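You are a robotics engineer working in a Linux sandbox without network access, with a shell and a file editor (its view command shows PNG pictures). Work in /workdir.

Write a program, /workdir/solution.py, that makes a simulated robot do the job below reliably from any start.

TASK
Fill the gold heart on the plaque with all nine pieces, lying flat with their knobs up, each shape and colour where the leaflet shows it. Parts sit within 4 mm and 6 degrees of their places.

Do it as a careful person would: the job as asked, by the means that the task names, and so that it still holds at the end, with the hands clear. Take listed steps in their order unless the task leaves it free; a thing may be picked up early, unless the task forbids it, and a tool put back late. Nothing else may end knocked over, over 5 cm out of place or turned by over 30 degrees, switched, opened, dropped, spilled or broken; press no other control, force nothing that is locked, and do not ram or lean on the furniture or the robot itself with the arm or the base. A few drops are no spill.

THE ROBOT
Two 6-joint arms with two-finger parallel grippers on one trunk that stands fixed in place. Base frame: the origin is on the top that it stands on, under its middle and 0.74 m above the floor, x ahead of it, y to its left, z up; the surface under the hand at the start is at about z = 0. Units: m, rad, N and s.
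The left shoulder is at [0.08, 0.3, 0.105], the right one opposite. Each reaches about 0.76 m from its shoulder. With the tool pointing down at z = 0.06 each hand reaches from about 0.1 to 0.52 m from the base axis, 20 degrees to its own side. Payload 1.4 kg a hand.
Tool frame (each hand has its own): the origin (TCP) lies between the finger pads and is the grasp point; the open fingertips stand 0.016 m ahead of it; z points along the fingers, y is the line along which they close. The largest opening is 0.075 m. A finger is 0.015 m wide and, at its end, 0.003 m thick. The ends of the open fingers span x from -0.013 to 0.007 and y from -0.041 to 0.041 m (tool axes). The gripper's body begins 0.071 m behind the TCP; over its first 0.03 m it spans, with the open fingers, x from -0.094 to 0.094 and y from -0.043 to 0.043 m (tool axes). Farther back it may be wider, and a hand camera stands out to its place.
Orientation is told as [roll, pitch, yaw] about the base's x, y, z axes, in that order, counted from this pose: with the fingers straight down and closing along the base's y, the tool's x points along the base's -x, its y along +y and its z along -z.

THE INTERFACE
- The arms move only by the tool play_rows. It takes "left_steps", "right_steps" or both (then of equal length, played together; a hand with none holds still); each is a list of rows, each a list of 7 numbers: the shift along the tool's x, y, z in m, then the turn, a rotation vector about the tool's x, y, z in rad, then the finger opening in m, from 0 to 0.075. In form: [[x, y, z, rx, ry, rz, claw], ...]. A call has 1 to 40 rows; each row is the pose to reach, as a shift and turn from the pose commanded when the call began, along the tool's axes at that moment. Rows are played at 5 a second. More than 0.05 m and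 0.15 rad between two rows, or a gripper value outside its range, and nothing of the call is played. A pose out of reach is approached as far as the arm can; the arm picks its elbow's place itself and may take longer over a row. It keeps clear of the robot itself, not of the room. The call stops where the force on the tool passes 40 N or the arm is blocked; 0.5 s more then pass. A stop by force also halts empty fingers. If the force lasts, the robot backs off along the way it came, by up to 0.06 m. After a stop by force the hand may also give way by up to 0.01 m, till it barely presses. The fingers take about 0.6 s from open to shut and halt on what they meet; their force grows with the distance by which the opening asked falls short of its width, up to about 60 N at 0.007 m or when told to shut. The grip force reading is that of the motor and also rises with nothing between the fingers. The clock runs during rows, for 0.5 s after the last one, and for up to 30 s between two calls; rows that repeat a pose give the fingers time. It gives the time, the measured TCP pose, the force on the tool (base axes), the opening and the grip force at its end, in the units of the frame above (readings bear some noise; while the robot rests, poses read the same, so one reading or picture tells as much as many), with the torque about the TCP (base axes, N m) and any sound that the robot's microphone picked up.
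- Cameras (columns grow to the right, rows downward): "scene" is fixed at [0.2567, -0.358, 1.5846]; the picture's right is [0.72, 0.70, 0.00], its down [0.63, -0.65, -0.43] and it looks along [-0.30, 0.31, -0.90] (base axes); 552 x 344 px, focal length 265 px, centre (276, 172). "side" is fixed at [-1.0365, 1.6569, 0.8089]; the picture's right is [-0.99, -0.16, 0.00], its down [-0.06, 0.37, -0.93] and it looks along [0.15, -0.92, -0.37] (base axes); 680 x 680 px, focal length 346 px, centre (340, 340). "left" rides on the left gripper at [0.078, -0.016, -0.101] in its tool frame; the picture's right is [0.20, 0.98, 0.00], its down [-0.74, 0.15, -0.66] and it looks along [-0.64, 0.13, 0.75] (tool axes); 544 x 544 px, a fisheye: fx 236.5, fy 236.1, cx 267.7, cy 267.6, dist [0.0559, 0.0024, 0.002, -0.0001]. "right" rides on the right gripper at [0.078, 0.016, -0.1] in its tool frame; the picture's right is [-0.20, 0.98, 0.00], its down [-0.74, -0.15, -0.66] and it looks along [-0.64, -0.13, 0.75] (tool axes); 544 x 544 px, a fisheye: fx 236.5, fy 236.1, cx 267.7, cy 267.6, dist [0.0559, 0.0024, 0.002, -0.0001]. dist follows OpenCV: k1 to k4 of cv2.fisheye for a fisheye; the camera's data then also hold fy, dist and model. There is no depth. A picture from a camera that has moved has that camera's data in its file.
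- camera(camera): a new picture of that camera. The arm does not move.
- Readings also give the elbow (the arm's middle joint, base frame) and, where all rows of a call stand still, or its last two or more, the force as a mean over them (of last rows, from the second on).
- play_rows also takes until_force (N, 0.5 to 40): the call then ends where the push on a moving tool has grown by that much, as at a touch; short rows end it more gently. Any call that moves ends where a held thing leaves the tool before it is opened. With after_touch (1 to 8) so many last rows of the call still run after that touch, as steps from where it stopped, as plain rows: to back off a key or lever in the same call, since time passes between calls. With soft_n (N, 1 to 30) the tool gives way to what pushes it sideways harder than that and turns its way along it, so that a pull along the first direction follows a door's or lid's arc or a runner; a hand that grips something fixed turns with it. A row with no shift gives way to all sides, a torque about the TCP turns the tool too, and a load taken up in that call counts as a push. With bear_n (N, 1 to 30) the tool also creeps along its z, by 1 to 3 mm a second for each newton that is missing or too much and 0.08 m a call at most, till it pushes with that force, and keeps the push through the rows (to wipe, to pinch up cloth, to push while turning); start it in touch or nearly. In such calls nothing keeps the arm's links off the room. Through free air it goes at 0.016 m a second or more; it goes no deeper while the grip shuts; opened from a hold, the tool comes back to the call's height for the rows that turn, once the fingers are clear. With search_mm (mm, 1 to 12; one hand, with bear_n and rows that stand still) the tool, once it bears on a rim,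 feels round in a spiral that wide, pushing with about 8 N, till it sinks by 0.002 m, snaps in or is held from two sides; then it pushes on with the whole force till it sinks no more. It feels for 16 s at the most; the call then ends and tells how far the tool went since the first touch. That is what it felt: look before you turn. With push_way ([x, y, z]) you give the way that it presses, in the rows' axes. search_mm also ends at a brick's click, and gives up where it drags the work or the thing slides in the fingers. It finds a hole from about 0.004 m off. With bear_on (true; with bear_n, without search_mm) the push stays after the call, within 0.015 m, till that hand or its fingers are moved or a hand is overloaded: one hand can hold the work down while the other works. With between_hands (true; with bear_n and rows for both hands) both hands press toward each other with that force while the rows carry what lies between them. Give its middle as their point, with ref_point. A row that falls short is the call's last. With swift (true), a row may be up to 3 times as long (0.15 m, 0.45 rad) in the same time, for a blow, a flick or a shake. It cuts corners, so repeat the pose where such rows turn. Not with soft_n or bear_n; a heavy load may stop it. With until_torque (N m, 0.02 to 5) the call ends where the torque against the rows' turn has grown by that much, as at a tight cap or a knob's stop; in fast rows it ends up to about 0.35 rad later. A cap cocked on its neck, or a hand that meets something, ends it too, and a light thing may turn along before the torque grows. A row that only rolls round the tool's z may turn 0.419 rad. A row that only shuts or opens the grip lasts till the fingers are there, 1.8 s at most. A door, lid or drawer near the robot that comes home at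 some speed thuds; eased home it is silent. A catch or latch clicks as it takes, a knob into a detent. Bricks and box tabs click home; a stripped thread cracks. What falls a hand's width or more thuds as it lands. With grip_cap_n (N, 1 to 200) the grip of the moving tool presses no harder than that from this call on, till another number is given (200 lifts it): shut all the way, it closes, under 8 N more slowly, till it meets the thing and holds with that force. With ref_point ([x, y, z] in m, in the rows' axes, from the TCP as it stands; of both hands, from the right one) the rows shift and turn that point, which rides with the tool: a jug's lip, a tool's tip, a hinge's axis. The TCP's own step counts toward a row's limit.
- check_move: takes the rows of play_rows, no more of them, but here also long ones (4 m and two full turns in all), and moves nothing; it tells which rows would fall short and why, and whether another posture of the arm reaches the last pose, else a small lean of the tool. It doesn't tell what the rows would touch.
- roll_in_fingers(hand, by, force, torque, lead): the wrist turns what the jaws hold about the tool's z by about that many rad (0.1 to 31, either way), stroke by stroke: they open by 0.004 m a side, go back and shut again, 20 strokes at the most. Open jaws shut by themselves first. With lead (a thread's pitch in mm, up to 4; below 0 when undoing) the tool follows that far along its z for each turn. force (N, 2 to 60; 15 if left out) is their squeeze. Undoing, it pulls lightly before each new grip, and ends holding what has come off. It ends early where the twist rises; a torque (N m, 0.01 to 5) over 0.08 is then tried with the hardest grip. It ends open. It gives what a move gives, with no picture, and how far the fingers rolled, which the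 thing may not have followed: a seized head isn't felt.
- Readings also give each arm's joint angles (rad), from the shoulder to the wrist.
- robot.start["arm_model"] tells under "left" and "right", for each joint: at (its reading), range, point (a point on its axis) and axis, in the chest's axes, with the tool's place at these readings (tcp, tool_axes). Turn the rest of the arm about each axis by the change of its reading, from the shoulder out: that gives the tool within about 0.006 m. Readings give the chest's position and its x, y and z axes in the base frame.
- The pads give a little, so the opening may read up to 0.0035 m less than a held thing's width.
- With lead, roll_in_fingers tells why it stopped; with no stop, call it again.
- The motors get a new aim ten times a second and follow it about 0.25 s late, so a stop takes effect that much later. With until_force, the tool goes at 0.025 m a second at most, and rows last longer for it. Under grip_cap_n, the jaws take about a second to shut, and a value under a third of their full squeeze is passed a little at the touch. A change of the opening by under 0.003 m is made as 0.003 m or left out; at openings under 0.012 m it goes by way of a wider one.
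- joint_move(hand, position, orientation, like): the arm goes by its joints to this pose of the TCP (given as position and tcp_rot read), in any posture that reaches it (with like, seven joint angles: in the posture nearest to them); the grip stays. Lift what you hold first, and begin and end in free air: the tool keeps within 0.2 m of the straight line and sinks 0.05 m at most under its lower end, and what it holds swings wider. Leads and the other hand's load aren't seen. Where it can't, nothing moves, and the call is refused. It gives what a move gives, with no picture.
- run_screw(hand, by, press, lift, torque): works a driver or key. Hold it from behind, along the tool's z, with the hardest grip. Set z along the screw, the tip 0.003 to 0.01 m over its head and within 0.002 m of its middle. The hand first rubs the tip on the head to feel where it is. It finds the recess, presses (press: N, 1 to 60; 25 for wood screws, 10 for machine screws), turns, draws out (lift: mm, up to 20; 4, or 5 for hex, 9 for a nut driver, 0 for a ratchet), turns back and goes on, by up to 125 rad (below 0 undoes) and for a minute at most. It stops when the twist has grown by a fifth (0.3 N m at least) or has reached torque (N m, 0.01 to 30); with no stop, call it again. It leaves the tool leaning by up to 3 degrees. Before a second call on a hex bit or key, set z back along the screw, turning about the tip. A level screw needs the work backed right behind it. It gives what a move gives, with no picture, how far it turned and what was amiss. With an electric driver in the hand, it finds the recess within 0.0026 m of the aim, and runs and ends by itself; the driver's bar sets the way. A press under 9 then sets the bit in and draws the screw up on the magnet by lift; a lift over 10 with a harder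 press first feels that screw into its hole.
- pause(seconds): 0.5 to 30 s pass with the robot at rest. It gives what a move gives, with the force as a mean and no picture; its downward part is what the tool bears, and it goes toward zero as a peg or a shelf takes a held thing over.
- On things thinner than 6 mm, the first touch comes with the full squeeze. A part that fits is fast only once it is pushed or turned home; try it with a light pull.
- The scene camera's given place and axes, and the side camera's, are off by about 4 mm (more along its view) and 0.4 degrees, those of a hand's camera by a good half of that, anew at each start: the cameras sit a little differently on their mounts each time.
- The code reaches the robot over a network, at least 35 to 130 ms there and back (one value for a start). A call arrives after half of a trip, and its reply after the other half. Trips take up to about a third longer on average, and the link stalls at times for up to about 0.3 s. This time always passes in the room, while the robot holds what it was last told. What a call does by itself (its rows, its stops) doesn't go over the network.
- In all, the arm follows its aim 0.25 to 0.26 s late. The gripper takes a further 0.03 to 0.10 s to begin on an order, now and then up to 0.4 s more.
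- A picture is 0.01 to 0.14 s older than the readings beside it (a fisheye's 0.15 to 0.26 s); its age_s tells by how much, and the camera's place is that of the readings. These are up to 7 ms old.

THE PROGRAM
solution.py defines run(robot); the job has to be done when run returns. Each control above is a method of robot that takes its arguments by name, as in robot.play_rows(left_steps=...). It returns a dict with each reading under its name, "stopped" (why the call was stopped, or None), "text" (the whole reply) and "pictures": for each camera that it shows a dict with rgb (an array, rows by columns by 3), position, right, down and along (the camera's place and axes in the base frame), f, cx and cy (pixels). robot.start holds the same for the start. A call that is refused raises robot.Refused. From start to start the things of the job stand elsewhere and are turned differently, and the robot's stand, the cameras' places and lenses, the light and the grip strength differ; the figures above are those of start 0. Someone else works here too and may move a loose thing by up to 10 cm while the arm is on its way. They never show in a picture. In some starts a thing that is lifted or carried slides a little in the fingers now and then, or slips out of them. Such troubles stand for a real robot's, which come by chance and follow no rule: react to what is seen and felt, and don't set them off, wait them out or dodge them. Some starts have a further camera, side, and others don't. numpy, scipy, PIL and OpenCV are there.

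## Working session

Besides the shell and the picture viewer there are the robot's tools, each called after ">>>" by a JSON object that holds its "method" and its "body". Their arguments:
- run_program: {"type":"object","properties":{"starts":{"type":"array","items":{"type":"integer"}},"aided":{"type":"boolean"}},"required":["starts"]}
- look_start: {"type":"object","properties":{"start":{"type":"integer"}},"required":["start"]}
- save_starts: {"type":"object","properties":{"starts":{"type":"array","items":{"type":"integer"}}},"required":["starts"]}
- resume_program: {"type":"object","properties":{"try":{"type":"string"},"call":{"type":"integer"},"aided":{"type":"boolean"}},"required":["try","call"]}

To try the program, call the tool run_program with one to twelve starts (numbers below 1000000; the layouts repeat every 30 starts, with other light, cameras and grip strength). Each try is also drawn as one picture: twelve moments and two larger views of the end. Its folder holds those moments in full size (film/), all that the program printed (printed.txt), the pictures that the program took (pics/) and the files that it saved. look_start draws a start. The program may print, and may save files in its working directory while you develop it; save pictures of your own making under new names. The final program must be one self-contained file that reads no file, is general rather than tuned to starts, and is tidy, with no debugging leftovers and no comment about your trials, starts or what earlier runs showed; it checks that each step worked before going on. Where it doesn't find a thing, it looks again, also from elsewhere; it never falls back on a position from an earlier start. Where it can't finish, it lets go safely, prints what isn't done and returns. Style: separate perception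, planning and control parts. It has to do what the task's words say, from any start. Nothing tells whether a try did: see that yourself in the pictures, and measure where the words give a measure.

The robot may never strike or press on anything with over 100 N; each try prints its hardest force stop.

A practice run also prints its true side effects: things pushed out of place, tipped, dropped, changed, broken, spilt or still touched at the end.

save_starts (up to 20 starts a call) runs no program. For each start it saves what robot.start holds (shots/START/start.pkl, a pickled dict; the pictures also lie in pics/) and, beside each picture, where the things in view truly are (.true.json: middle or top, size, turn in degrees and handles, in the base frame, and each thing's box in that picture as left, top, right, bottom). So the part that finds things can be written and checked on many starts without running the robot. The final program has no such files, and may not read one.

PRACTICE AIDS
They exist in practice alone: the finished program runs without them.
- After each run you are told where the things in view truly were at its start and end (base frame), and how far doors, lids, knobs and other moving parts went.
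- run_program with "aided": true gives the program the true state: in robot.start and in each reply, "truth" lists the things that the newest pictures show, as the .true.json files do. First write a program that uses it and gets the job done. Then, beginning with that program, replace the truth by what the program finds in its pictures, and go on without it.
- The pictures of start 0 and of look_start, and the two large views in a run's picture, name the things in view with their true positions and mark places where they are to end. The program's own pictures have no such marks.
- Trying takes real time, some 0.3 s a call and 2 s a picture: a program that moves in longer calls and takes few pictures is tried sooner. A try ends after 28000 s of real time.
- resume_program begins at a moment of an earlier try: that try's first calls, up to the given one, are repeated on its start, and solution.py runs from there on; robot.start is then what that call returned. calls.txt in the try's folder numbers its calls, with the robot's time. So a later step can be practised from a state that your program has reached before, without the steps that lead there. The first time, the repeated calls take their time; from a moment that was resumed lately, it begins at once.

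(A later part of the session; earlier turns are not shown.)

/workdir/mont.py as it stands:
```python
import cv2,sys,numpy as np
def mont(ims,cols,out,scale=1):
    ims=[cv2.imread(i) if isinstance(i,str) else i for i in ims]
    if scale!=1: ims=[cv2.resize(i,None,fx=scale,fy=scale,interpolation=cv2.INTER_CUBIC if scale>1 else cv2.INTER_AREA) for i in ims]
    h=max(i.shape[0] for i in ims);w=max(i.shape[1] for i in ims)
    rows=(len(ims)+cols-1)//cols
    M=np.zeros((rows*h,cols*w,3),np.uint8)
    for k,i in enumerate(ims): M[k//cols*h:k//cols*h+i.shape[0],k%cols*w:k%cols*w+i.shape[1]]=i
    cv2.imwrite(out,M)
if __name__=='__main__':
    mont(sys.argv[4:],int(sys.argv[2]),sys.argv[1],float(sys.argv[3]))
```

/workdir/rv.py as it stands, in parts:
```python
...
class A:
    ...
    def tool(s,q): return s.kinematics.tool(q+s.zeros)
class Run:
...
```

```bash
cd /workdir; for s in 34 48 43 59; do echo == $s; grep -E "SETBACK|NOT |STOPPED|=====" runs/014_start$s/printed.txt | cut -c1-200 | awk '{k=$0; sub(/^\[[^]]*\] /,"",k); if(k==p){n++} else {if(n)print "   (x" n " more)"; n=0; print}; p=k}' | head -60; done; for s in 37 40 46 52 56 57 33 35; do echo == $s; grep -E "SETBACK|NOT |STOPPED" runs/014_start$s/printed.txt | cut -c1-200; done
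```

```text
== 34
[25 p12 46s] ===== teal square left spot None cost 0.29
[51 p21 127s] ===== orange long piece right spot None cost 0.47
[75 p29 174s] ===== purple slanted piece left spot None cost 0.36
[103 p38 225s] ===== yellow triangle right spot None cost 0.84
[128 p47 271s] SETBACK no hand can take the pink quarter
[155 p57 365s] ===== pink quarter left spot None cost 3.05
[156 p57 374s] SETBACK left arm: row 13 (row 13: the arm would meet the robot's body; short by 0.01 m and 0.087 rad)
[156 p57 374s] ===== pink quarter left spot None cost 3.05
[157 p57 374s] SETBACK left arm: row 1 (row 1: the arm would meet the robot's body; short by 0.013 m and 0.07 rad)
[157 p57 374s] ===== pink quarter left spot None cost 3.05
[158 p57 375s] SETBACK left arm: row 1 (row 1: the arm would meet the robot's body; short by 0.015 m and 0.087 rad)
[158 p57 375s] ===== pink quarter left spot None cost 3.05
[159 p57 376s] SETBACK left arm: row 1 (row 1: the arm would meet the robot's body; short by 0.015 m and 0.087 rad)
[159 p57 376s] ===== pink quarter left spot None cost 3.05
[160 p57 377s] SETBACK left arm: row 1 (row 1: the arm would meet the robot's body; short by 0.016 m and 0.087 rad)
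[160 p57 377s] ===== pink quarter left spot None cost 3.05
[161 p57 378s] SETBACK left arm: row 1 (row 1: the arm would meet the robot's body; short by 0.016 m and 0.087 rad)
[161 p57 378s] ===== pink quarter left spot None cost 3.05
[162 p57 379s] SETBACK left arm: row 1 (row 1: the arm would meet the robot's body; short by 0.015 m and 0.087 rad)
[162 p57 379s] ===== pink quarter left spot None cost 3.05
[163 p57 379s] SETBACK left arm: row 1 (row 1: the arm would meet the robot's body; short by 0.015 m and 0.087 rad)
[163 p57 379s] ===== pink quarter left spot None cost 3.05
[164 p57 380s] SETBACK left arm: row 1 (row 1: the arm would meet the robot's body; short by 0.014 m and 0.087 rad)
[164 p57 380s] ===== pink quarter left spot None cost 3.05
[165 p57 381s] SETBACK left arm: row 1 (row 1: the arm would meet the robot's body; short by 0.015 m and 0.087 rad)
[165 p57 381s] ===== pink quarter left spot None cost 3.05
[166 p57 382s] SETBACK left arm: row 1 (row 1: the arm would meet the robot's body; short by 0.015 m and 0.087 rad)
[166 p57 382s] ===== pink quarter left spot None cost 3.05
[167 p57 383s] SETBACK left arm: row 1 (row 1: the arm would meet the robot's body; short by 0.014 m and 0.087 rad)
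[167 p57 383s] ===== pink quarter left spot None cost 3.05
[168 p57 384s] SETBACK left arm: row 1 (row 1: the arm would meet the robot's body; short by 0.015 m and 0.087 rad)
[168 p57 384s] ===== red quarter right spot None cost 1.9
[194 p66 430s] ===== blue quarter left spot None cost 0.92
[223 p76 486s] ===== pink wedge left spot None cost 2.21
[252 p86 535s] ===== green wedge left spot None cost 1.25
== 48
[25 p12 45s] ===== teal square left spot None cost 0.39
[29 p13 86s] SETBACK left arm: row 1 (row 1: the arm would meet the robot's body; short by 0.005 m and 0.017 rad)
[29 p13 86s] ===== teal square left spot None cost 0.51
[31 p13 91s] SETBACK left arm: row 12 (row 12: the arm would meet the robot's body; short by 0.002 m and 0.105 rad)
[31 p13 91s] ===== teal square left spot None cost 0.51
[32 p13 92s] SETBACK left arm: row 1 (row 1: the arm would meet the robot's body; short by 0.009 m and 0.105 rad)
[32 p13 92s] ===== teal square left spot None cost 0.51
[33 p13 93s] SETBACK left arm: row 1 (row 1: the arm would meet the robot's body; short by 0.008 m and 0.105 rad)
[33 p13 93s] ===== teal square left spot None cost 0.51
[34 p13 93s] SETBACK left arm: row 1 (row 1: the arm would meet the robot's body; short by 0.009 m and 0.105 rad)
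[34 p13 93s] ===== teal square left spot None cost 0.51
[35 p13 94s] SETBACK left arm: row 1 (row 1: the arm would meet the robot's body; short by 0.009 m and 0.105 rad)
[35 p13 94s] ===== teal square left spot None cost 0.51
[36 p13 95s] SETBACK left arm: row 1 (row 1: the arm would meet the robot's body; short by 0.009 m and 0.105 rad)
[36 p13 95s] ===== teal square left spot None cost 0.51
[37 p13 96s] SETBACK left arm: row 1 (row 1: the arm would meet the robot's body; short by 0.009 m and 0.105 rad)
[37 p13 96s] ===== teal square left spot None cost 0.51
[38 p13 97s] SETBACK left arm: row 1 (row 1: the arm would meet the robot's body; short by 0.008 m and 0.105 rad)
[38 p13 97s] ===== teal square left spot None cost 0.51
[39 p13 97s] SETBACK left arm: row 1 (row 1: the arm would meet the robot's body; short by 0.009 m and 0.105 rad)
[39 p13 97s] ===== teal square left spot None cost 0.51
[40 p13 98s] SETBACK left arm: row 1 (row 1: the arm would meet the robot's body; short by 0.009 m and 0.105 rad)
[40 p13 98s] ===== teal square left spot None cost 0.51
[41 p13 99s] SETBACK left arm: row 1 (row 1: the arm would meet the robot's body; short by 0.009 m and 0.105 rad)
[41 p13 99s] ===== teal square left spot None cost 0.51
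[42 p13 100s] SETBACK left arm: row 1 (row 1: the arm would meet the robot's body; short by 0.008 m and 0.105 rad)
[42 p13 100s] ===== teal square left spot None cost 0.51
[43 p13 101s] SETBACK left arm: row 1 (row 1: the arm would meet the robot's body; short by 0.009 m and 0.105 rad)
[43 p13 101s] ===== orange long piece right spot None cost 0.57
[70 p22 151s] ===== purple slanted piece left spot None cost 0.4
[73 p23 158s] SETBACK the purple slanted piece needs another grasp
[73 p23 158s] ===== purple slanted piece left spot None cost 0.41
[112 p38 225s] NOT CONFIRMED orange long piece
[112 p38 225s] NOT CONFIRMED purple slanted piece
[114 p39 227s] ===== orange long piece right spot None cost 0.13
[129 p45 254s] NOT SEATED 0
[141 p49 273s] NOT SEATED 1
[160 p55 302s] ===== purple slanted piece left spot None cost 1.33
[203 p71 380s] NOT CONFIRMED orange long piece
[203 p71 380s] NOT CONFIRMED purple slanted piece
[205 p72 383s] ===== orange long piece right spot None cost 0.25
[240 p86 447s] NOT CONFIRMED orange long piece
[243 p87 456s] ===== orange long piece right spot None cost 0.3
[269 p96 501s] ===== purple slanted piece left spot None cost 0.57
[299 p106 556s] ===== yellow triangle right spot None cost 0.8
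[340 p122 631s] NOT CONFIRMED purple slanted piece
[342 p123 634s] ===== purple slanted piece left spot None cost 0.59
[380 p138 699s] NOT CONFIRMED orange long piece
[380 p138 699s] NOT CONFIRMED purple slanted piece
[382 p139 701s] ===== orange long piece left spot None cost 0.63
[405 p147 748s] NOT SEATED 0
[424 p152 780s] NOT SEATED 1
[440 p157 810s] ===== purple slanted piece right spot None cost 0.54
[467 p166 861s] ===== pink quarter left spot None cost 0.25
[494 p175 910s] ===== red quarter right spot None cost 0.76
[517 p183 953s] ===== blue quarter left spot None cost 1.98
[538 p190 995s] NOT SEATED 0
[557 p196 1025s] ===== pink wedge right spot None cost 1.07
[583 p205 1076s] ===== green wedge left spot None cost 2.06
== 43
[25 p12 47s] ===== teal square left spot None cost 1.1
[48 p20 126s] ===== orange long piece right spot None cost 0.94
[71 p28 176s] ===== purple slanted piece left spot None cost 1.53
[100 p38 227s] ===== yellow triangle right spot None cost 0.71
[116 p44 261s] STOPPED time_s: 261.0 | left_position: [0.3161, 0.3759, 0.1989] | left_tcp_rot: [-0.05, -0.537, 0.384] | left_contact_force: [0.6, -0.1, -0.7] | left_ft_torque: [-0.02, -0.02, 0.0] | le
[116 p44 261s] SETBACK right arm: stopped in row 7 (right hand): the force on the tool passed its limit at 40 N (the readings are from after the stop); the commanded pose is now the measured one
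[121 p45 275s] ===== yellow triangle left spot None cost 0.97
[171 p63 370s] NOT CONFIRMED yellow triangle
[173 p64 373s] ===== yellow triangle left spot None cost 0.55
[176 p65 388s] SETBACK the yellow triangle is not where it was
[179 p66 400s] ===== yellow triangle left spot None cost 0.55
[222 p83 484s] NOT CONFIRMED yellow triangle
[224 p84 487s] ===== yellow triangle left spot None cost 0.7
[251 p94 542s] ===== pink quarter left spot None cost 1.3
[253 p95 547s] SETBACK the pink quarter needs another grasp
[253 p95 547s] ===== pink quarter left spot None cost 1.15
[279 p104 594s] ===== red quarter right spot None cost 0.86
[313 p116 655s] ===== blue quarter left spot None cost 5.33
[332 p123 697s] NOT SEATED 0
[350 p129 727s] ===== pink wedge right spot None cost 3.48
[383 p141 787s] ===== green wedge left spot [241.  105.2] cost 7.94
[398 p146 826s] ===== green wedge right spot None cost 1.05
== 59
[25 p12 46s] ===== teal square left spot None cost 0.78
[54 p22 131s] ===== orange long piece right spot None cost 0.65
[57 p23 139s] SETBACK the orange long piece needs another grasp
[57 p23 139s] ===== orange long piece right spot None cost 0.65
[82 p32 179s] ===== purple slanted piece left spot None cost 0.35
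[109 p41 226s] ===== yellow triangle left spot None cost 1.29
[148 p57 301s] NOT CONFIRMED yellow triangle
[151 p58 310s] ===== yellow triangle left spot None cost 0.14
[189 p73 379s] NOT CONFIRMED yellow triangle
[192 p74 389s] ===== yellow triangle left spot None cost 0.26
[230 p89 459s] NOT CONFIRMED teal square
[230 p89 459s] NOT CONFIRMED orange long piece
[230 p89 459s] NOT CONFIRMED yellow triangle
[233 p90 469s] ===== teal square left spot None cost 0.13
[253 p97 509s] NOT SEATED 0
[284 p109 561s] NOT CONFIRMED purple slanted piece
[284 p109 561s] ===== orange long piece left spot None cost 0.13
[300 p115 593s] NOT SEATED 0
[314 p119 616s] NOT SEATED 1
[332 p125 648s] ===== purple slanted piece left spot None cost 0.15
[357 p134 685s] ===== yellow triangle left spot None cost 0.74
[383 p143 732s] ===== pink quarter left spot None cost 0.68
[411 p153 782s] ===== red quarter left spot None cost 1.94
[441 p165 834s] ===== blue quarter left spot None cost 1.3
[471 p175 894s] ===== pink wedge right spot None cost 1.72
[503 p187 958s] ===== green wedge left spot None cost 1.08
== 37
== 40
[106 p41 225s] SETBACK the yellow triangle is not under the hand
[235 p88 464s] NOT SEATED 0
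[249 p93 483s] NOT SEATED 1
[280 p105 545s] NOT CONFIRMED blue quarter
== 46
[230 p85 471s] SETBACK the green wedge needs another grasp
== 52
== 56
== 57
[212 p80 443s] SETBACK the pink wedge needs another grasp
== 33
== 35
```

```bash
cd /workdir; cat > q.py <<'EOF'
from rv import *
for name,a,b in(('014_start34',154,158),('014_start48',26,32),('014_start43',110,120)):
    r=Run(name);print(name)
    for m in r.log['moves']:
        if a<=m['call']<=b:
            A_=r.arms[m['side']];T=A_.tool(m['path'][-1]);E=A_.tool(m['end'])
            print(m['call'],m['side'][0],len(m['path']),'goal q',np.round(m['path'][-1]*57.3),T[:3,3]*1e3,'end q',np.round(m['end']*57.3),E[:3,3]*1e3,'open',m['opening'])
print(r.kin['left'].base,r.kin['left'].links*1e3,np.array(r.kin['left'].shoulder)*1e3,r.kin['left'].low*57.3,r.kin['left'].high*57.3,r.kin['left'].hand[:3,3]*1e3)
EOF
python3 q.py; awk '/===== yellow/{f=1} /===== pink quarter/{f=0} f' runs/014_start43/printed.txt | grep -vE "flat (teal|orange|purple)" | cut -c1-120 | head -75; sed -n 114,118p runs/014_start43/calls.txt | cut -c1-300
```

```text
014_start34
154 l 12 goal q [-44.  -1.  88.  91.  -0.   4.] [224.1 147.7 141. ] end q [-44.  -1.  88.  91.  -0.   4.] [223.4 147.9 139.3] open 0.075
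156 l 17 goal q [-44. -58. 133.  84. -17. -73.] [145.1 230.2  75.8] end q [-44. -48. 126.  81. -10. -61.] [149.3 201.4  96.9] open 0.075
157 l 6 goal q [-44. -58. 133.  84. -17. -73.] [145.1 230.2  75.8] end q [-44. -48. 126.  81. -11. -62.] [149.5 202.2  96.6] open 0.075
158 l 5 goal q [-44. -58. 133.  84. -17. -73.] [145.1 230.2  75.8] end q [-44. -48. 126.  81. -11. -62.] [149.5 202.3  96.5] open 0.075
014_start48
26 r 17 goal q [-16. -17.  89.  77.   0.  -3.] [ 308.4 -376.8  200. ] end q [-15. -17.  89.  77.   0.  -3.] [ 308.8 -376.1  200.7] open 0.075
27 l 11 goal q [ -0. -30. 124.  85.   0. -53.] [176.1 263.6  78.8] end q [  1. -30. 124.  85.   1. -52.] [177.3 264.9  79.9] open 0.075
29 l 12 goal q [ -2. -29. 133.  75.   0. -54.] [173.8 259.7  36.4] end q [  0. -30. 124.  85.   1. -52.] [177.2 264.4  79.8] open 0.028
30 l 2 goal q [  0. -30. 123.  86.   1. -52.] [177.2 264.4  83.8] end q [  0. -31. 124.  86.   1. -52.] [176.3 264.2  81.9] open 0.028
31 l 21 goal q [-37. -32. 125.  86.   0.  61.] [174.5 261.5  78.8] end q [-14. -31. 124.  86.   1. -10.] [150.5 265.7  80.8] open 0.075
32 l 14 goal q [-37. -32. 125.  86.   0.  61.] [174.5 261.5  78.8] end q [-14. -31. 124.  86.   1. -10.] [150.5 265.7  80.7] open 0.075
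014_start43
111 r 8 goal q [46. 30. 65. 75.  1. 13.] [328.2  -8.3  69.3] end q [47. 30. 65. 75.  1. 13.] [327.6  -7.3  69.3] open 0.0
113 r 5 goal q [47. 23. 76. 64.  3. 12.] [329.4  -9.1  65.1] end q [47. 23. 76. 64.  2. 12.] [327.9 -10.1  64.4] open 0.0
114 r 5 goal q [47. 23. 76. 64.  3. 12.] [329.4  -9.1  65.1] end q [47. 23. 75. 64.  3. 12.] [329.8  -8.7  66.2] open 0.0
116 r 5 goal q [ 43.  71.  -0. 125.  -7.   8.] [328.6 -13.3  58. ] end q [44. 59. 17. 99. -5. 10.] [376.3  36.2  57.6] open 0.0
117 r 21 goal q [ 40.  41.  56.  75. -32.  97.] [343.7  97.5  81.8] end q [ 40.  41.  56.  76. -31.  97.] [341.7  93.3  78.9] open 0.0
119 r 19 goal q [ 44.  45.  53.  76. -18.  99.] [342.6 100.5  33.7] end q [ 44.  44.  53.  77. -19. 100.] [339.6  98.   40.5] open 0.0
120 r 3 goal q [ 44.  44.  53.  77. -19. 100.] [339.6  98.   40.5] end q [ 44.  44.  54.  76. -19. 100.] [339.9  97.5  39. ] open 0.022
[0.1 0.3] [264.  252.2  74. ] [ 20.  104.9] [-173.   -88.   -11.8  -74.3  -88.  -118. ] [148.  118.  161.3 101.8  88.  118. ] [ 44.    0.  166.3]
[100 p38 227s] ===== yellow triangle right spot None cost 0.71
[103 p39 238s] pick change [-0.5  2.2 -6.3  0.   0.   6.3] 0.87 0.82
[105 p40 243s] grasp miss [ 0.6  1.  -1.3] 0.8 0.44
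[108 p41 247s]       held 0.39 0.21 0.98 [-0.4 -1.3  0.5 -3.8  7.6 15.9]
[110 p42 251s]       held 0.36 0.2 0.82 [ 0.7 -0.5  1.2  3.4  0.9 17.1]
[112 p43 254s]       held 0.66 0.36 0.89 [  0.6  -1.9   2.5 -95.2 -53.4 -15.7]
[112 p43 254s]    crossing [   5.1   -1.6    1.9   31.3 -137.5   -6.9] above 13.37
[113 p43 256s]    crossing [ 1.7  0.3  0.7 -5.1 -6.1  1.5] above 5.07
[114 p43 258s]    crossing [-0.6 -0.2  0.4  1.7  0.8 -0. ] above 6.62
[115 p44 258s]       held 0.67 0.38 0.87 [ -1.8   3.3   2.7 538.3 300.9   1.8]
[115 p44 258s]    crossing [-15.7  -2.4  -3.  -84.5 647.9  -4.9] above -8.14
[116 p44 261s] STOPPED time_s: 261.0 | left_position: [0.3161, 0.3759, 0.1989] | left_tcp_rot: [-0.05, -0.537, 0.384] | 
[116 p44 261s] SETBACK right arm: stopped in row 7 (right hand): the force on the tool passed its limit at 40 N (the rea
[118 p45 266s]       held 0.49 0.28 0.87 [   2.    -3.    -5.6 -219.8 -123.1  -18.4]
[121 p45 275s] ===== yellow triangle left spot None cost 0.97
[125 p46 287s] pick change [  3.    0.4   4.2   0.    0.  -69.1] 0.88 0.85
[127 p47 292s] grasp miss [ 2.7  1.3 -3.9] 0.95 0.51
[129 p48 294s] grasp miss [ 1.8  2.1 -1.1] 0.95 0.51
[132 p49 298s]       held 0.0 0.0 0.96 [-2.2  0.3 -1.   8.7  4.8 16.4]
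[134 p50 303s]       held 0.74 0.53 0.75 [-0.  -0.1  0.1 -1.8  0.7  1.7]
[136 p51 306s]       held 0.75 0.54 0.79 [ 0.  -0.4  0.4 -8.7 -0.9  5.1]
[136 p51 306s]    crossing [  3.2  -0.4   0.8 -16.2  -2.6 -12.5] above 7.27
[137 p51 309s]    crossing [ 0.6 -0.3  0.3  1.5 -2.9 -7.6] above 5.81
[138 p52 309s]       held 0.86 0.61 None None
[138 p52 309s]    crossing [-1.  -1.3 -0.   3.6 -3.8 -5.4] above 5.45
[139 p52 311s]    crossing [-2.3 -0.6 -0.3  0.6  2.9 -0.8] above 5.3
[140 p52 313s]    crossing [-1.7 -0.9 -0.1 -2.3 -1.1 -0.7] above 5.53
[141 p52 315s]    crossing [-1.2 -0.5 -0.1  6.5  2.   3.8] above 4.11
[142 p52 317s]    crossing [-0.3 -2.   0.1 -1.4 -4.2  0.9] above 6.56
[143 p53 317s]       held 0.88 0.62 None None
[143 p53 317s]    crossing [-0.9 -1.9  0.  -3.8 -3.   2.3] above 6.82
[144 p53 320s]    crossing [-0.1 -1.2  0.1  1.8 -1.9  4.9] above 5.58
[145 p53 322s]    crossing [-0.9 -1.2  0.  -5.5  4.4  0.4] above 5.8
[146 p53 324s]    crossing [-0.3 -1.1  0.1 -1.   0.6 -1. ] above 5.18
[147 p54 324s]       held 0.82 0.59 0.86 [ 0.  -0.5  0.4 -6.6  0.3  4.3]
[147 p54 324s]    crossing [ 0.2 -1.1  0.2 -0.9 -1.3 -1.3] above 5.04
[148 p54 326s] dipped [ -8.   -1.5   4.8  -6.2 164.4  -1.7]
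[149 p54 329s] pushed [  1.7   0.4   5.7   4.4 184.5   4.8]
[150 p54 333s] levelled [ 3.9  0.7 -0.6 -2.6 10.5 -1.2]
[151 p55 333s] down [ 3.  -3.8  0.2 12.2  9.  -4.9] 0.47
[158 p57 345s]       flat yellow triangle 0.96 0.86 [  3.4  -4.1   0.4  -0.2 -13.9  -0.4] 0.55
[160 p58 347s]       flat yellow triangle 0.95 0.85 [  3.4  -4.1   0.4  -3.3 -18.5  -1. ] 0.7
[162 p59 350s]       flat yellow triangle 0.95 0.88 [  3.5  -4.1   0.5  -5.4 -29.4  -1.6] 1.03
[165 p60 361s]       flat yellow triangle 0.93 0.86 [  3.4  -4.1   0.6  -6.3 -26.8  -1.5] 1.13
[167 p61 365s]       flat yellow triangle 0.94 0.83 [ 3.2 -4.2  0.5 -1.7 17.4  0.9] 0.9
[169 p62 368s]       flat yellow triangle 0.92 0.65 [ 3.1 -4.3  0.4  8.9 15.8 -2.4] 0.78
[171 p63 370s]       flat yellow triangle 0.94 0.69 [ 3.2 -4.3  0.6 16.3 22.3 -6.9] 1.13
[171 p63 370s] NOT CONFIRMED yellow triangle
[173 p64 373s] ===== yellow triangle left spot None cost 0.55
[176 p65 388s] SETBACK the yellow triangle is not where it was
[179 p66 400s] ===== yellow triangle left spot None cost 0.55
[182 p67 415s] pick change [ 2.3 -0.1 -2.5  0.   0.  -9.7] 0.63 0.84
[184 p68 420s] grasp miss [2.7 2.7 0.6] 0.98 0.61
[186 p69 422s] grasp miss [-0.2  2.   0.1] 1.0 0.57
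[189 p70 426s]       held 0.6 0.35 1.0 [-1.1  1.4 -0.   1.8  9.7 21.4]
[191 p71 428s]       held 0.98 0.6 None None
[193 p72 431s]       held 0.98 0.6 None None
[193 p72 431s]    crossing [  3.9  -2.1   0.9 -18.5  -2.2  -9.9] above 8.38
[194 p72 433s]    crossing [ 0.2  0.4  0.1  1.7  4.3 -1. ] above 3.28
[195 p73 433s]       held 0.98 0.6 None None
[195 p73 433s]    crossing [-1.6 -0.2 -0.2  1.1  3.1  4.5] above 3.08
[196 p73 436s]    crossing [-1.  -0.8 -0.1 -2.4  2.5  3.9] above 3.72
[197 p73 438s]    crossing [ 0.3 -0.9  0.2  3.3 -4.1  3.7] above 5.47
[198 p74 438s]       held 0.98 0.6 None None
[198 p74 438s]    crossing [ 0.2 -0.8  0.1  3.8 -4.4  2.1] above 5.48
[199 p74 440s] dipped [ -9.9  -1.3   4.8  -0.5 162.2   2.6]
[200 p74 443s] pushed [  3.8   1.3   5.9   6.4 171.1   4.1]
[201 p74 447s] levelled [ 3.4  0.8 -0.2  0.  10.  -0.7]
[202 p75 447s] down [ 2.7 -3.9  1.   9.7  7.2 -3.1] 1.25
[209 p77 458s]       flat yellow triangle 0.95 0.86 [  3.1  -3.4   0.6   0.3  -3.3 -13.1] 0.67
[211 p78 461s]       flat yellow triangle 0.96 0.86 [  3.2  -3.4   0.6  -2.9  -7.7 -14.6] 0.79
[213 p79 464s]       flat yellow triangle 0.96 0.88 [  3.3  -3.4   0.6  -9.3 -24.1 -15.7] 1.17
[216 p80 474s]       flat yellow triangle 0.95 0.88 [  3.3  -3.3   0.5 -11.1 -18.2 -15.5] 1.07
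[218 p81 478s]       flat yellow triangle 0.94 0.83 [  3.   -3.4   0.5  -5.4  14.6 -12.3] 0.85
[220 p82 481s]       flat yellow triangle 0.91 0.65 [  3.1  -3.5   0.6   1.3   9.9 -14.4] 0.79
114 258.5 s play_rows
115 258.6 s camera
116 261.0 s play_rows
117 266.5 s play_rows
118 266.6 s camera
```

```bash
cd /workdir; awk '/===== yellow/{f=1} /===== teal/{f=0} f' runs/014_start59/printed.txt | grep -E "flat yellow|down|NOT" | cut -c1-120 | head -32; grep -E "^\[230 " runs/014_start59/printed.txt;  awk '/===== blue/{f=1} /===== pink w/{f=0} f' runs/014_start40/printed.txt | grep -E "flat blue|down|NOT|dipped|pushed|levelled" | cut -c1-120 | head -32
```

```text
[128 p49 264s] down [ 2.1 -2.4 -0.8  8.1  0.3  2.5] -0.53
[135 p51 275s]       flat yellow triangle 0.96 0.87 [  2.4  -3.    0.3  -4.8 -41.9  13.1] 0.91
[137 p52 278s]       flat yellow triangle 0.95 0.86 [ 2.1 -3.1  0.5 -6.4  5.6 11.5] 0.69
[139 p53 281s]       flat yellow triangle 0.94 0.82 [  2.3  -3.1   0.6  -7.3 -25.2   9.3] 1.17
[142 p54 291s]       flat yellow triangle 0.92 0.79 [  2.3  -3.1   0.5  -0.7 -18.1  10.8] 0.77
[144 p55 295s]       flat yellow triangle 0.84 0.68 [  2.2  -3.    0.2  -2.7 -19.7  12.6] 0.54
[146 p56 298s]       flat yellow triangle 0.81 0.57 [  2.   -3.2   0.5 -10.6   7.9  17.4] 0.74
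[148 p57 301s]       flat yellow triangle 0.84 0.6 [ 2.3 -3.3  0.6  2.  -2.4 10.4] 0.7
[148 p57 301s] NOT CONFIRMED yellow triangle
[169 p65 342s] down [ 3.5 -3.2  0.5  9.1  0.9 -0.6] 0.75
[176 p67 353s]       flat yellow triangle 0.96 0.88 [  3.7  -3.1   0.3  -6.  -46.5   7.9] 0.96
[178 p68 356s]       flat yellow triangle 0.95 0.87 [  3.7  -3.1   0.2  -5.9 -44.    6.2] 0.87
[180 p69 359s]       flat yellow triangle 0.95 0.82 [  3.7  -3.2   0.4  -0.  -40.8   4.4] 0.81
[183 p70 370s]       flat yellow triangle 0.94 0.82 [  3.6  -3.1   0.3   1.9 -32.8   4.9] 0.74
[185 p71 373s]       flat yellow triangle 0.87 0.7 [  3.5  -3.1   0.1  -1.2 -30.9   6.2] 0.48
[187 p72 376s]       flat yellow triangle 0.83 0.58 [  3.2  -3.5   0.4 -12.5   7.9  14. ] 0.75
[189 p73 379s]       flat yellow triangle 0.84 0.58 [  3.6  -3.3   0.3 -10.5 -18.3  13. ] 0.89
[189 p73 379s] NOT CONFIRMED yellow triangle
[210 p81 422s] down [ 3.7 -2.6  0.4 10.1 -2.4  1.2] 0.77
[217 p83 433s]       flat yellow triangle 0.97 0.88 [  3.5  -2.3   0.3  -7.3 -34.1  12.8] 0.88
[219 p84 436s]       flat yellow triangle 0.95 0.88 [  3.5  -2.3   0.3  -4.7 -32.7  12.1] 0.77
[221 p85 439s]       flat yellow triangle 0.95 0.78 [  3.5  -2.5   0.5  -0.5 -22.   10.2] 0.76
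[224 p86 450s]       flat yellow triangle 0.95 0.78 [  3.5  -2.4   0.4   4.9 -19.5  11.4] 0.81
[226 p87 453s]       flat yellow triangle 0.94 0.73 [  3.6  -2.2   0.3   6.4 -30.1   9.8] 0.84
[228 p88 456s]       flat yellow triangle 0.93 0.65 [  3.5  -2.1   0.2   5.5 -20.6   9.6] 0.58
[230 p89 459s]       flat yellow triangle 0.93 0.65 [  3.7  -2.3   0.3   9.7 -28.8   9. ] 0.95
[230 p89 459s] NOT CONFIRMED teal square
[230 p89 459s] NOT CONFIRMED orange long piece
[230 p89 459s] NOT CONFIRMED yellow triangle
[376 p141 720s] down [ 1.4 -1.6  0.5 12.2  2.1  1.8] 0.83
[383 p143 732s]       flat yellow triangle 0.96 0.88 [  2.2  -1.5   0.2  -4.1 -54.1   4.1] 0.91
[404 p151 771s] down [ 2.2 -2.8  1.  17.4 -0.9 -3.1] 1.61
[230 p89 459s]       flat teal square 0.98 0.8 [ 4.5  3.3  0.8 20.6  3.5 -5.4] 1.52
[230 p89 459s]       flat orange long piece 0.99 0.92 [ 4.1  2.9  0.9 -3.5 -4.4 -1.8] 1.13
[230 p89 459s]       flat purple slanted piece 0.86 0.77 [  2.8   1.7   0.5 -25.   36.8  25.4] 2.33
[230 p89 459s]       flat yellow triangle 0.93 0.65 [  3.7  -2.3   0.3   9.7 -28.8   9. ] 0.95
[230 p89 459s] NOT CONFIRMED teal square
[230 p89 459s] NOT CONFIRMED orange long piece
[230 p89 459s] NOT CONFIRMED yellow triangle
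[205 p77 406s] dipped [ -5.6  -1.    4.8  -7.1 162.3   1.5]
[206 p77 408s] pushed [ -0.3   0.4   4.7   8.2 178.7   3. ]
[207 p77 412s] levelled [ 1.3 -0.2 -1.   1.9 19.  -0.6]
[208 p78 412s] down [-0.  -1.   0.6 21.9 -1.7 -2.8] 1.34
[215 p80 422s]       flat blue quarter 0.97 0.89 [ 0.2 -1.   0.2  4.  -3.7 -5.4] 0.32
[297 p112 574s] dipped [ -5.6  -2.    3.8  -5.7 162.5   4.1]
[298 p112 576s] pushed [  0.5  -0.1   3.7   1.1 175.9   4.1]
[299 p112 580s] levelled [ 1.3 -0.7 -0.6 -3.7 16.7  1.4]
[300 p113 580s] down [-0.3 -1.   0.7 20.3  3.5 -1.5] 1.41
[307 p115 590s]       flat blue quarter 0.94 0.88 [  0.1  -1.    0.1  19.4 -15.8  -3.6] 0.79
[323 p122 616s] dipped [ -8.6  -1.4   4.7  -5.5 159.8   2.7]
[324 p122 620s] pushed [  0.9  -0.    4.3   1.2 173.4   0.8]
[325 p122 624s] levelled [ 2.5 -0.  -0.7 -0.8  9.6 -3.4]
[326 p123 624s] down [ 0.1 -2.2 -0.3 12.7 -1.9 -3.9] -0.1
[333 p125 635s]       flat blue quarter 0.98 0.88 [ -0.1  -1.2   0.4  19.7 -11.2  -4. ] 1.09
[335 p126 638s]       flat blue quarter 0.97 0.73 [-0.1 -1.3  0.4 17.9 -6.9 -3.5] 1.04
[337 p127 642s]       flat blue quarter 0.98 0.79 [  0.   -1.2   0.6  24.2 -25.9  -8.3] 1.57
```

```bash
cd /workdir; ls; wc -l src/*; cat build.sh; cat src/p1_geometry.py
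```

```text
__pycache__
an.py
an2.pkl
an2.py
an3.py
an4.py
armdev.py
base.py
body.py
build.sh
cal1.pkl
cal1.py
cal1_14.pkl
cal1_24.pkl
cal1_28.pkl
cal2.py
cal3.py
cdata.pkl
cdata.py
chk.py
col.py
core.py
ed.py
fin.py
fing.pkl
fing.py
fing2.py
kin.py
layouts.pkl
mont.py
pics
plot.py
q.pkl
q.py
q.txt
q2.py
rect.py
resume.py
runs
rv.py
shots
solution.py
src
src_v1
src_v2
src_v3
start0
t_per.py
t_plan.py
t_tilt.py
v
vis0.py
  114 src/dev.py
  343 src/p1_geometry.py
  443 src/p2_perception.py
  220 src/p3_planning.py
  160 src/p4_control.py
  363 src/p5_task.py
 1643 total
#!/bin/bash
cd /workdir
cat src/p1_geometry.py src/p2_perception.py src/p3_planning.py src/p4_control.py src/p5_task.py > core.py
if [ "$1" = final ]; then cp core.py solution.py; else cat core.py src/dev.py $1 > solution.py; fi
python3 -m py_compile solution.py && wc -l solution.py
"""Fills the gold heart on the plaque with its nine pieces.

The hand cameras find the plaque and the pieces by colour and fit their outlines. A planner picks
an arm and a grasp on the knob, with a stop on the mat where one hand can't do the whole move. Each
piece is lined up over its place by sight, lowered, nudged into its corner and checked.
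Poses are 4 x 4 matrices; units are m and rad.
"""
from collections import namedtuple
from contextlib import suppress
from copy import copy
from itertools import product

import cv2
import numpy as np
from scipy.optimize import least_squares
from scipy.spatial.transform import Rotation

# ======================================================================================
# Geometry
# ======================================================================================

X, Y, Z = np.eye(3)
TOOL_DOWN = np.diag([-1.0, 1.0, -1.0, 1.0])


def norm(vectors):
    return np.linalg.norm(vectors, axis=-1)


def pose(rotation, position):
    result = np.eye(4)
    result[:3, :3], result[:3, 3] = rotation, position
    return result


def shift(x, y, z):
    """A translation, or an array of them."""
    offset = np.stack(np.broadcast_arrays(x, y, z), -1)
    result = np.tile(np.eye(4), offset.shape[:-1] + (1, 1))
    result[..., :3, 3] = offset
    return result


def turn(axis, angle):
    """A rotation about axis 0, 1 or 2, or an array of them."""
    result = np.tile(np.eye(4), np.shape(angle) + (1, 1))
    i, j = (axis + 1) % 3, (axis + 2) % 3
    result[..., i, i] = result[..., j, j] = np.cos(angle)
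    result[..., j, i], result[..., i, j] = np.sin(angle), -np.sin(angle)
    return result


def planar(x, y, z, yaw):
    return shift(x, y, z) @ turn(2, yaw)


def inv(transform):
    return np.linalg.inv(transform)


def apply(transform, points):
    return points @ np.swapaxes(transform[..., :3, :3], -1, -2) + transform[..., None, :3, 3]


def twist(vector):
    return pose(Rotation.from_rotvec(vector[3:]).as_matrix(), vector[:3])


def untwist(transform):
    return np.r_[transform[:3, 3], Rotation.from_matrix(transform[:3, :3]).as_rotvec()]


def yaw_of(transform):
    t = transform
    return np.arctan2(t[..., 1, 0] - t[..., 0, 1], t[..., 0, 0] + t[..., 1, 1])


def tilt_of(transform):
    return np.arccos(np.clip(transform[..., 2, 2], -1, 1))


def levelled(transform, z):
    return planar(transform[0, 3], transform[1, 3], z, yaw_of(transform))


def at_height(points, z):
    return np.c_[points, np.full(len(points), z)]


def line(start, end, step):
    """Points along a side of a counter-clockwise outline, with their outward normals."""
    start, span = np.asarray(start), np.subtract(end, start)
    t = np.linspace(0, 1, int(norm(span) / step) + 2)[:, None]
    return start + t * span, np.tile(np.array([span[1], -span[0]]) / norm(span), (len(t), 1))


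def arc(centre, radius, start, end, step):
    t = np.linspace(start, end, int(radius * (end - start) / step) + 2)
    normals = np.c_[np.cos(t), np.sin(t)]
    return centre + radius * normals, normals


def joined(parts):
    return tuple(np.concatenate(column) for column in zip(*parts))


def cornerless(sides):
    return joined([(points[1:-1], normals[1:-1]) for points, normals in sides])


# ======================================================================================
# Models of the things
# ======================================================================================

LOBE = 0.048                    # radius of the heart's lobes
UNIT = LOBE / np.sqrt(2)        # grid on which the leaflet's corners lie
HEART_TIP = np.array([0.0, -0.075])
RIM_INNER, RIM_OUTER = 0.0005, 0.0116
PLAQUE_HALF, PLAQUE_THICKNESS = 0.105, 0.013
RIM = 0.007                     # height of the rim
PLATE, BEVEL = 0.008, 0.001     # thickness of a piece, and how much of it is bevelled below
INSET = 0.0003                  # play round each piece
KNOB_RADIUS, KNOB_TOP = 0.006, 0.024
MAT_TOP, MAT_HALF = 0.009, np.array([0.17, 0.38])
FLOOR = MAT_TOP + PLAQUE_THICKNESS
LEAFLET_GAP, LEAFLET_LEAN = 0.012, 0.5

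# Each colour from glare to shade, as log ratios (red / green, blue / green) with the mat taken as grey.
COLOURS = {name: np.reshape(ends, (2, 2)) for name, ends in {
    'mat': (0.01, -0.01, -0.01, 0.01), 'white': (0.07, -0.09, 0.15, -0.20), 'wood': (0.20, -0.28, 0.28, -0.40),
    'gold': (0.15, -0.68, 0.30, -0.80), 'yellow': (0.08, -0.82, 0.30, -1.04), 'orange': (0.48, -0.67, 0.65, -0.74),
    'red': (1.04, 0.00, 0.93, -0.10), 'pink': (0.38, 0.09, 0.55, 0.09), 'purple': (0.42, 0.53, 0.36, 0.47),
    'blue': (-0.28, 0.43, -0.22, 0.34), 'teal': (-0.65, -0.03, -0.53, -0.04), 'green': (-0.43, -0.58, -0.37, -0.60),
}.items()}

# Cross-sections of a finger in the tool frame: z, front x, back x, and y of its inner and outer face.
FINGER = np.array([
    (0.0158, 0.006, -0.0051, 0.0, 0.0027), (0.002, 0.006, -0.0177, 0.0, 0.0051),
    (-0.011, 0.006, -0.0294, 0.0009, 0.0075), (-0.030, 0.006, -0.047, 0.002, 0.0154),
    (-0.052, 0.006, -0.062, 0.0034, 0.0249), (-0.064, 0.006, -0.075, 0.0034, 0.026),
])
OPEN = 0.075

Edges = namedtuple('Edges', 'points normals drop colour')
# A frame on a corner with x pointing out of it, and how far it has to draw back for each mm of play at its sides.
Corner = namedtuple('Corner', 'frame mitre')


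def level_edges(outline, z, drop, colour):
    """The upper edges of walls that are `drop` high."""
    points, normals = outline
    return Edges(at_height(points, z), at_height(normals, 0), np.full(len(points), drop),
                 np.tile(COLOURS[colour], (len(points), 1, 1)))


KNOB_EDGES = level_edges(arc(0, KNOB_RADIUS, 0.2, 2 * np.pi, 0.0015), KNOB_TOP - BEVEL, KNOB_TOP - BEVEL - PLATE, 'wood')
KNOB = np.concatenate([at_height(KNOB_EDGES.points[::2, :2], z) for z in (PLATE, KNOB_TOP)])


def heart_sides(offset, step):
    radius = LOBE + offset
    centre = HEART_TIP + (UNIT, 3 * UNIT)
    tip = HEART_TIP - (0, offset * np.sqrt(2))
    flank = centre + radius * np.array([1, -1]) / np.sqrt(2)
    cusp = np.arccos(-UNIT / radius)
    return [line(tip, flank, step), arc(centre, radius, -np.pi / 4, cusp, step),
            arc(centre * (-1, 1), radius, np.pi - cusp, 1.25 * np.pi, step), line(flank * (-1, 1), tip, step)]


class Plaque:
    """Its frame lies on the floor of the heart, with y from the tip toward the lobes."""

    name, colour, symmetry = 'plaque', 'gold', 1

    def __init__(self):
        corners = PLAQUE_HALF * np.array([(-1, -1), (1, -1), (1, 1), (-1, 1)])
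        square = cornerless([line(a, b, 0.006) for a, b in zip(corners, np.roll(corners, -1, 0))])
        inner, normals = cornerless(heart_sides(RIM_INNER, 0.003))
        self.edges = Edges(*joined([
            level_edges((inner, -normals), RIM, RIM, 'gold'),
            level_edges(cornerless(heart_sides(RIM_OUTER, 0.003)), RIM, RIM, 'gold'),
            level_edges(square, 0, PLAQUE_THICKNESS, 'white')]))
        self.inside, around = (cornerless(heart_sides(o, 0.004))[0] for o in (0.006, 0.02))
        self.outside = np.r_[around, cornerless(heart_sides(-0.012, 0.008))[0]]
        self.radius = norm(self.outside).max()

    @staticmethod
    def depth(points):
        """How far points lie inside the rim; too much near the cusp between the lobes."""
        folded = np.stack([np.abs(points[..., 0]), points[..., 1]], -1) - HEART_TIP - (UNIT, 3 * UNIT)
        from_flank = (folded[..., 0] - folded[..., 1]) / np.sqrt(2)
        return LOBE + RIM_INNER - np.where(folded.sum(-1) > 0, norm(folded), from_flank)


class Piece:
    """Its frame lies under the knob on the bottom face, parallel to the plaque's when in place."""

    def __init__(self, name, corners=None, sector=None, symmetry=1, first=0):
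        self.name, self.colour, self.symmetry = name, name.split()[0], symmetry
        sides = self._sides(corners, sector)
        sides = sides[first:] + sides[:first]
        ring = np.concatenate([points for points, _ in sides])
        following = np.roll(ring, -1, 0)
        cross = ring[:, 0] * following[:, 1] - ring[:, 1] * following[:, 0]
        centroid = (ring + following).T @ cross / (3 * cross.sum())
        self.area, self.slot = cross.sum() / 2, shift(*centroid, 0)
        points, normals = cornerless(sides)
        points = points - centroid - INSET * normals
        self.edges = level_edges((points, normals), PLATE, PLATE - BEVEL, self.colour)
        self.inside, self.outside = points - 0.003 * normals, points + 0.004 * normals
        self.normals, self.offsets = normals, (points * normals).sum(1)
        self.corners = [self._corner(a, b, centroid) for a, b in zip(sides[-1:] + sides, sides)]
        self.outline = np.r_[points, [corner.frame[:2, 3] for corner in self.corners]]
        self.radius = norm(self.outline).max()
        self.body = np.r_[at_height(self.outline, 0), at_height(self.outline, PLATE)]

    @staticmethod
    def _sides(corners, sector, step=0.002):
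        if corners:
            corners = HEART_TIP + UNIT * np.array(corners)
            return [line(a, b, step) for a, b in zip(corners, np.roll(corners, -1, 0))]
        centre = HEART_TIP + UNIT * np.array(sector[0])
        bow = arc(centre, LOBE, *np.radians(sector[1:]), step)
        return [line(centre, bow[0][0], step), bow, line(bow[0][-1], centre, step)]

    @staticmethod
    def _corner(before, after, origin):
        mitre = np.linalg.solve([before[1][-1], after[1][0]], [1, 1])
        return Corner(planar(*(after[0][0] - origin - INSET * mitre), 0, np.arctan2(mitre[1], mitre[0])), norm(mitre))

    def distance(self, points):
        """How far points of the piece's plane lie outside its outline."""
        return (points[..., :2] @ self.normals.T - self.offsets).max(-1)


PLAQUE = Plaque()
# The leaflet's design in the leaflet's order. A piece's first corner points into a nook that is there before it.
PIECES = [
    Piece('teal square', corners=[(0, 0), (1, 1), (0, 2), (-1, 1)], symmetry=4),
    Piece('orange long piece', corners=[(1, 1), (2, 2), (0, 4), (0, 2)]),
    Piece('purple slanted piece', corners=[(0, 2), (0, 4), (-1, 3), (-1, 1)], symmetry=2),
    Piece('yellow triangle', corners=[(-1, 1), (-1, 3), (-2, 2)]),
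    Piece('pink quarter', sector=((-1, 3), 135, 225), first=2),
    Piece('red quarter', sector=((-1, 3), 45, 135)),
    Piece('blue quarter', sector=((1, 3), -45, 45), first=1),
    Piece('pink wedge', sector=((1, 3), 90, 135), first=2),
    Piece('green wedge', sector=((1, 3), 45, 90)),
]


def finger_corners(opening, side):
    """The four corners of each cross-section of the finger on the side +1 or -1, in the tool frame."""
    z, front, back = FINGER[:, :3].T
    inner, outer = side * (opening / 2 + FINGER[:, 3:].T)
    return np.stack([np.c_[x, y, z] for x, y in ((front, inner), (front, outer), (back, outer), (back, inner))], 1)


def hand_points(opening):
    """Points on the fingers' lower parts and on the hand's body, in the tool frame."""
    corners = np.concatenate([finger_corners(opening, side)[:4] for side in (-1, 1)])
    backs = (corners[:, 1] + corners[:, 2]) / 2
    slants = np.concatenate([np.linspace(c[0, 2], c[2, 2], 7) for c in (corners[:4], corners[4:])])
    body = [(x, y, z) for x, z in ((-0.094, -0.071), (0.094, -0.085), (-0.094, -0.13), (0.1, -0.13))
            for y in (-0.045, 0, 0.045)]
    return np.r_[corners.reshape(-1, 3), backs, slants, body]


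def in_place(piece, placed):
    """Whether a piece, posed in the plaque's frame, lies flat in its place."""
    error = inv(piece.slot) @ turned_like(piece, placed, piece.slot)
    flat = apply(error, piece.body)[:, 2].max() < PLATE + RIM / 2
    return flat and norm(error[:2, 3]) < 0.0037 and abs(yaw_of(error)) < 0.09


def turned_like(piece, placed, model):
    """Of the poses that look the same for this piece, the one nearest to the model."""
    period = 2 * np.pi / piece.symmetry
    return placed @ turn(2, period * np.round(yaw_of(inv(placed) @ model) / period))


class Scene:
    """What is known of the things on the table."""

    def __init__(self):
        self.mat = None         # its middle
        self.plaque = None
        self.loose = {}         # piece: pose in the base frame
        self.seated = {}        # piece: pose in the plaque's frame
        self.last_seen = {}     # piece that is neither: pose in the base frame

    def forget(self, piece):
        if piece in self.seated:
            self.last_seen[piece] = self.plaque @ self.seated.pop(piece)
        elif piece in self.loose:
            self.last_seen[piece] = self.loose.pop(piece)

    def others(self, piece):
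        """The poses of the other pieces in the base frame."""
        poses = {**self.loose, **{other: self.plaque @ placed for other, placed in self.seated.items()}}
        return {other: placed for other, placed in poses.items() if other is not piece}

    def clear_walls(self, piece, placed):
        """For each edge point of a piece posed in the plaque's frame, whether its wall is clear of rim and neighbours."""
        before = apply(placed, piece.edges.points + 0.003 * piece.edges.normals - PLATE * Z)
        depth = PLAQUE.depth(before)
        blocked = (depth < 0.003) & (depth > -RIM_OUTER - 0.003)
        for other, theirs in self.seated.items():
            if other is not piece:
                blocked |= other.distance(apply(inv(theirs), before)) < 0.003
        return ~blocked | (before[:, 2] > RIM - BEVEL)

    def leaflet_gap(self, points):
        """The leaflet leans back from just behind the mat."""
        if self.mat is None:
            return np.ones(points.shape[:-1])
        ahead = self.mat[0] + MAT_HALF[0] + LEAFLET_GAP - points[..., 0]
        gap = ahead * np.cos(LEAFLET_LEAN) + points[..., 2] * np.sin(LEAFLET_LEAN)
        return np.maximum(gap, np.abs(points[..., 1] - self.mat[1]) - 0.3)

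    def plaque_gap(self, points):
        local = apply(inv(self.plaque), points)
        return np.maximum(np.abs(local[..., :2]).max(-1) - PLAQUE_HALF, local[..., 2] - RIM)

    def clearance(self, points, piece):
        """For each set of points, how near it comes to the plaque and to the knobs of the other pieces."""
        gap = self.plaque_gap(points).min(-1) + 0.004
        for placed in self.others(piece).values():
            if norm(points[..., 0, :2] - placed[:2, 3]).min() < 0.16:
                local = apply(inv(placed), points)
                knob = np.maximum(np.hypot(local[..., 0], local[..., 1]) - KNOB_RADIUS, local[..., 2] - KNOB_TOP)
                gap = np.minimum(gap, knob.min(-1))
        return gap

    def free_spots(self, piece):
        """Places on the mat where the piece can lie, turned any way."""
        axes = [np.linspace(-half + 0.035, half - 0.035, int(half / 0.014)) for half in MAT_HALF]
        spots = at_height(self.mat + np.stack(np.meshgrid(*axes), -1).reshape(-1, 2), MAT_TOP)
        gap = np.minimum(self.plaque_gap(spots), self.leaflet_gap(spots))
        for other, placed in self.others(piece).items():
            gap = np.minimum(gap, other.distance(apply(inv(placed), spots)))
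        return spots[gap > piece.radius + 0.012]
```

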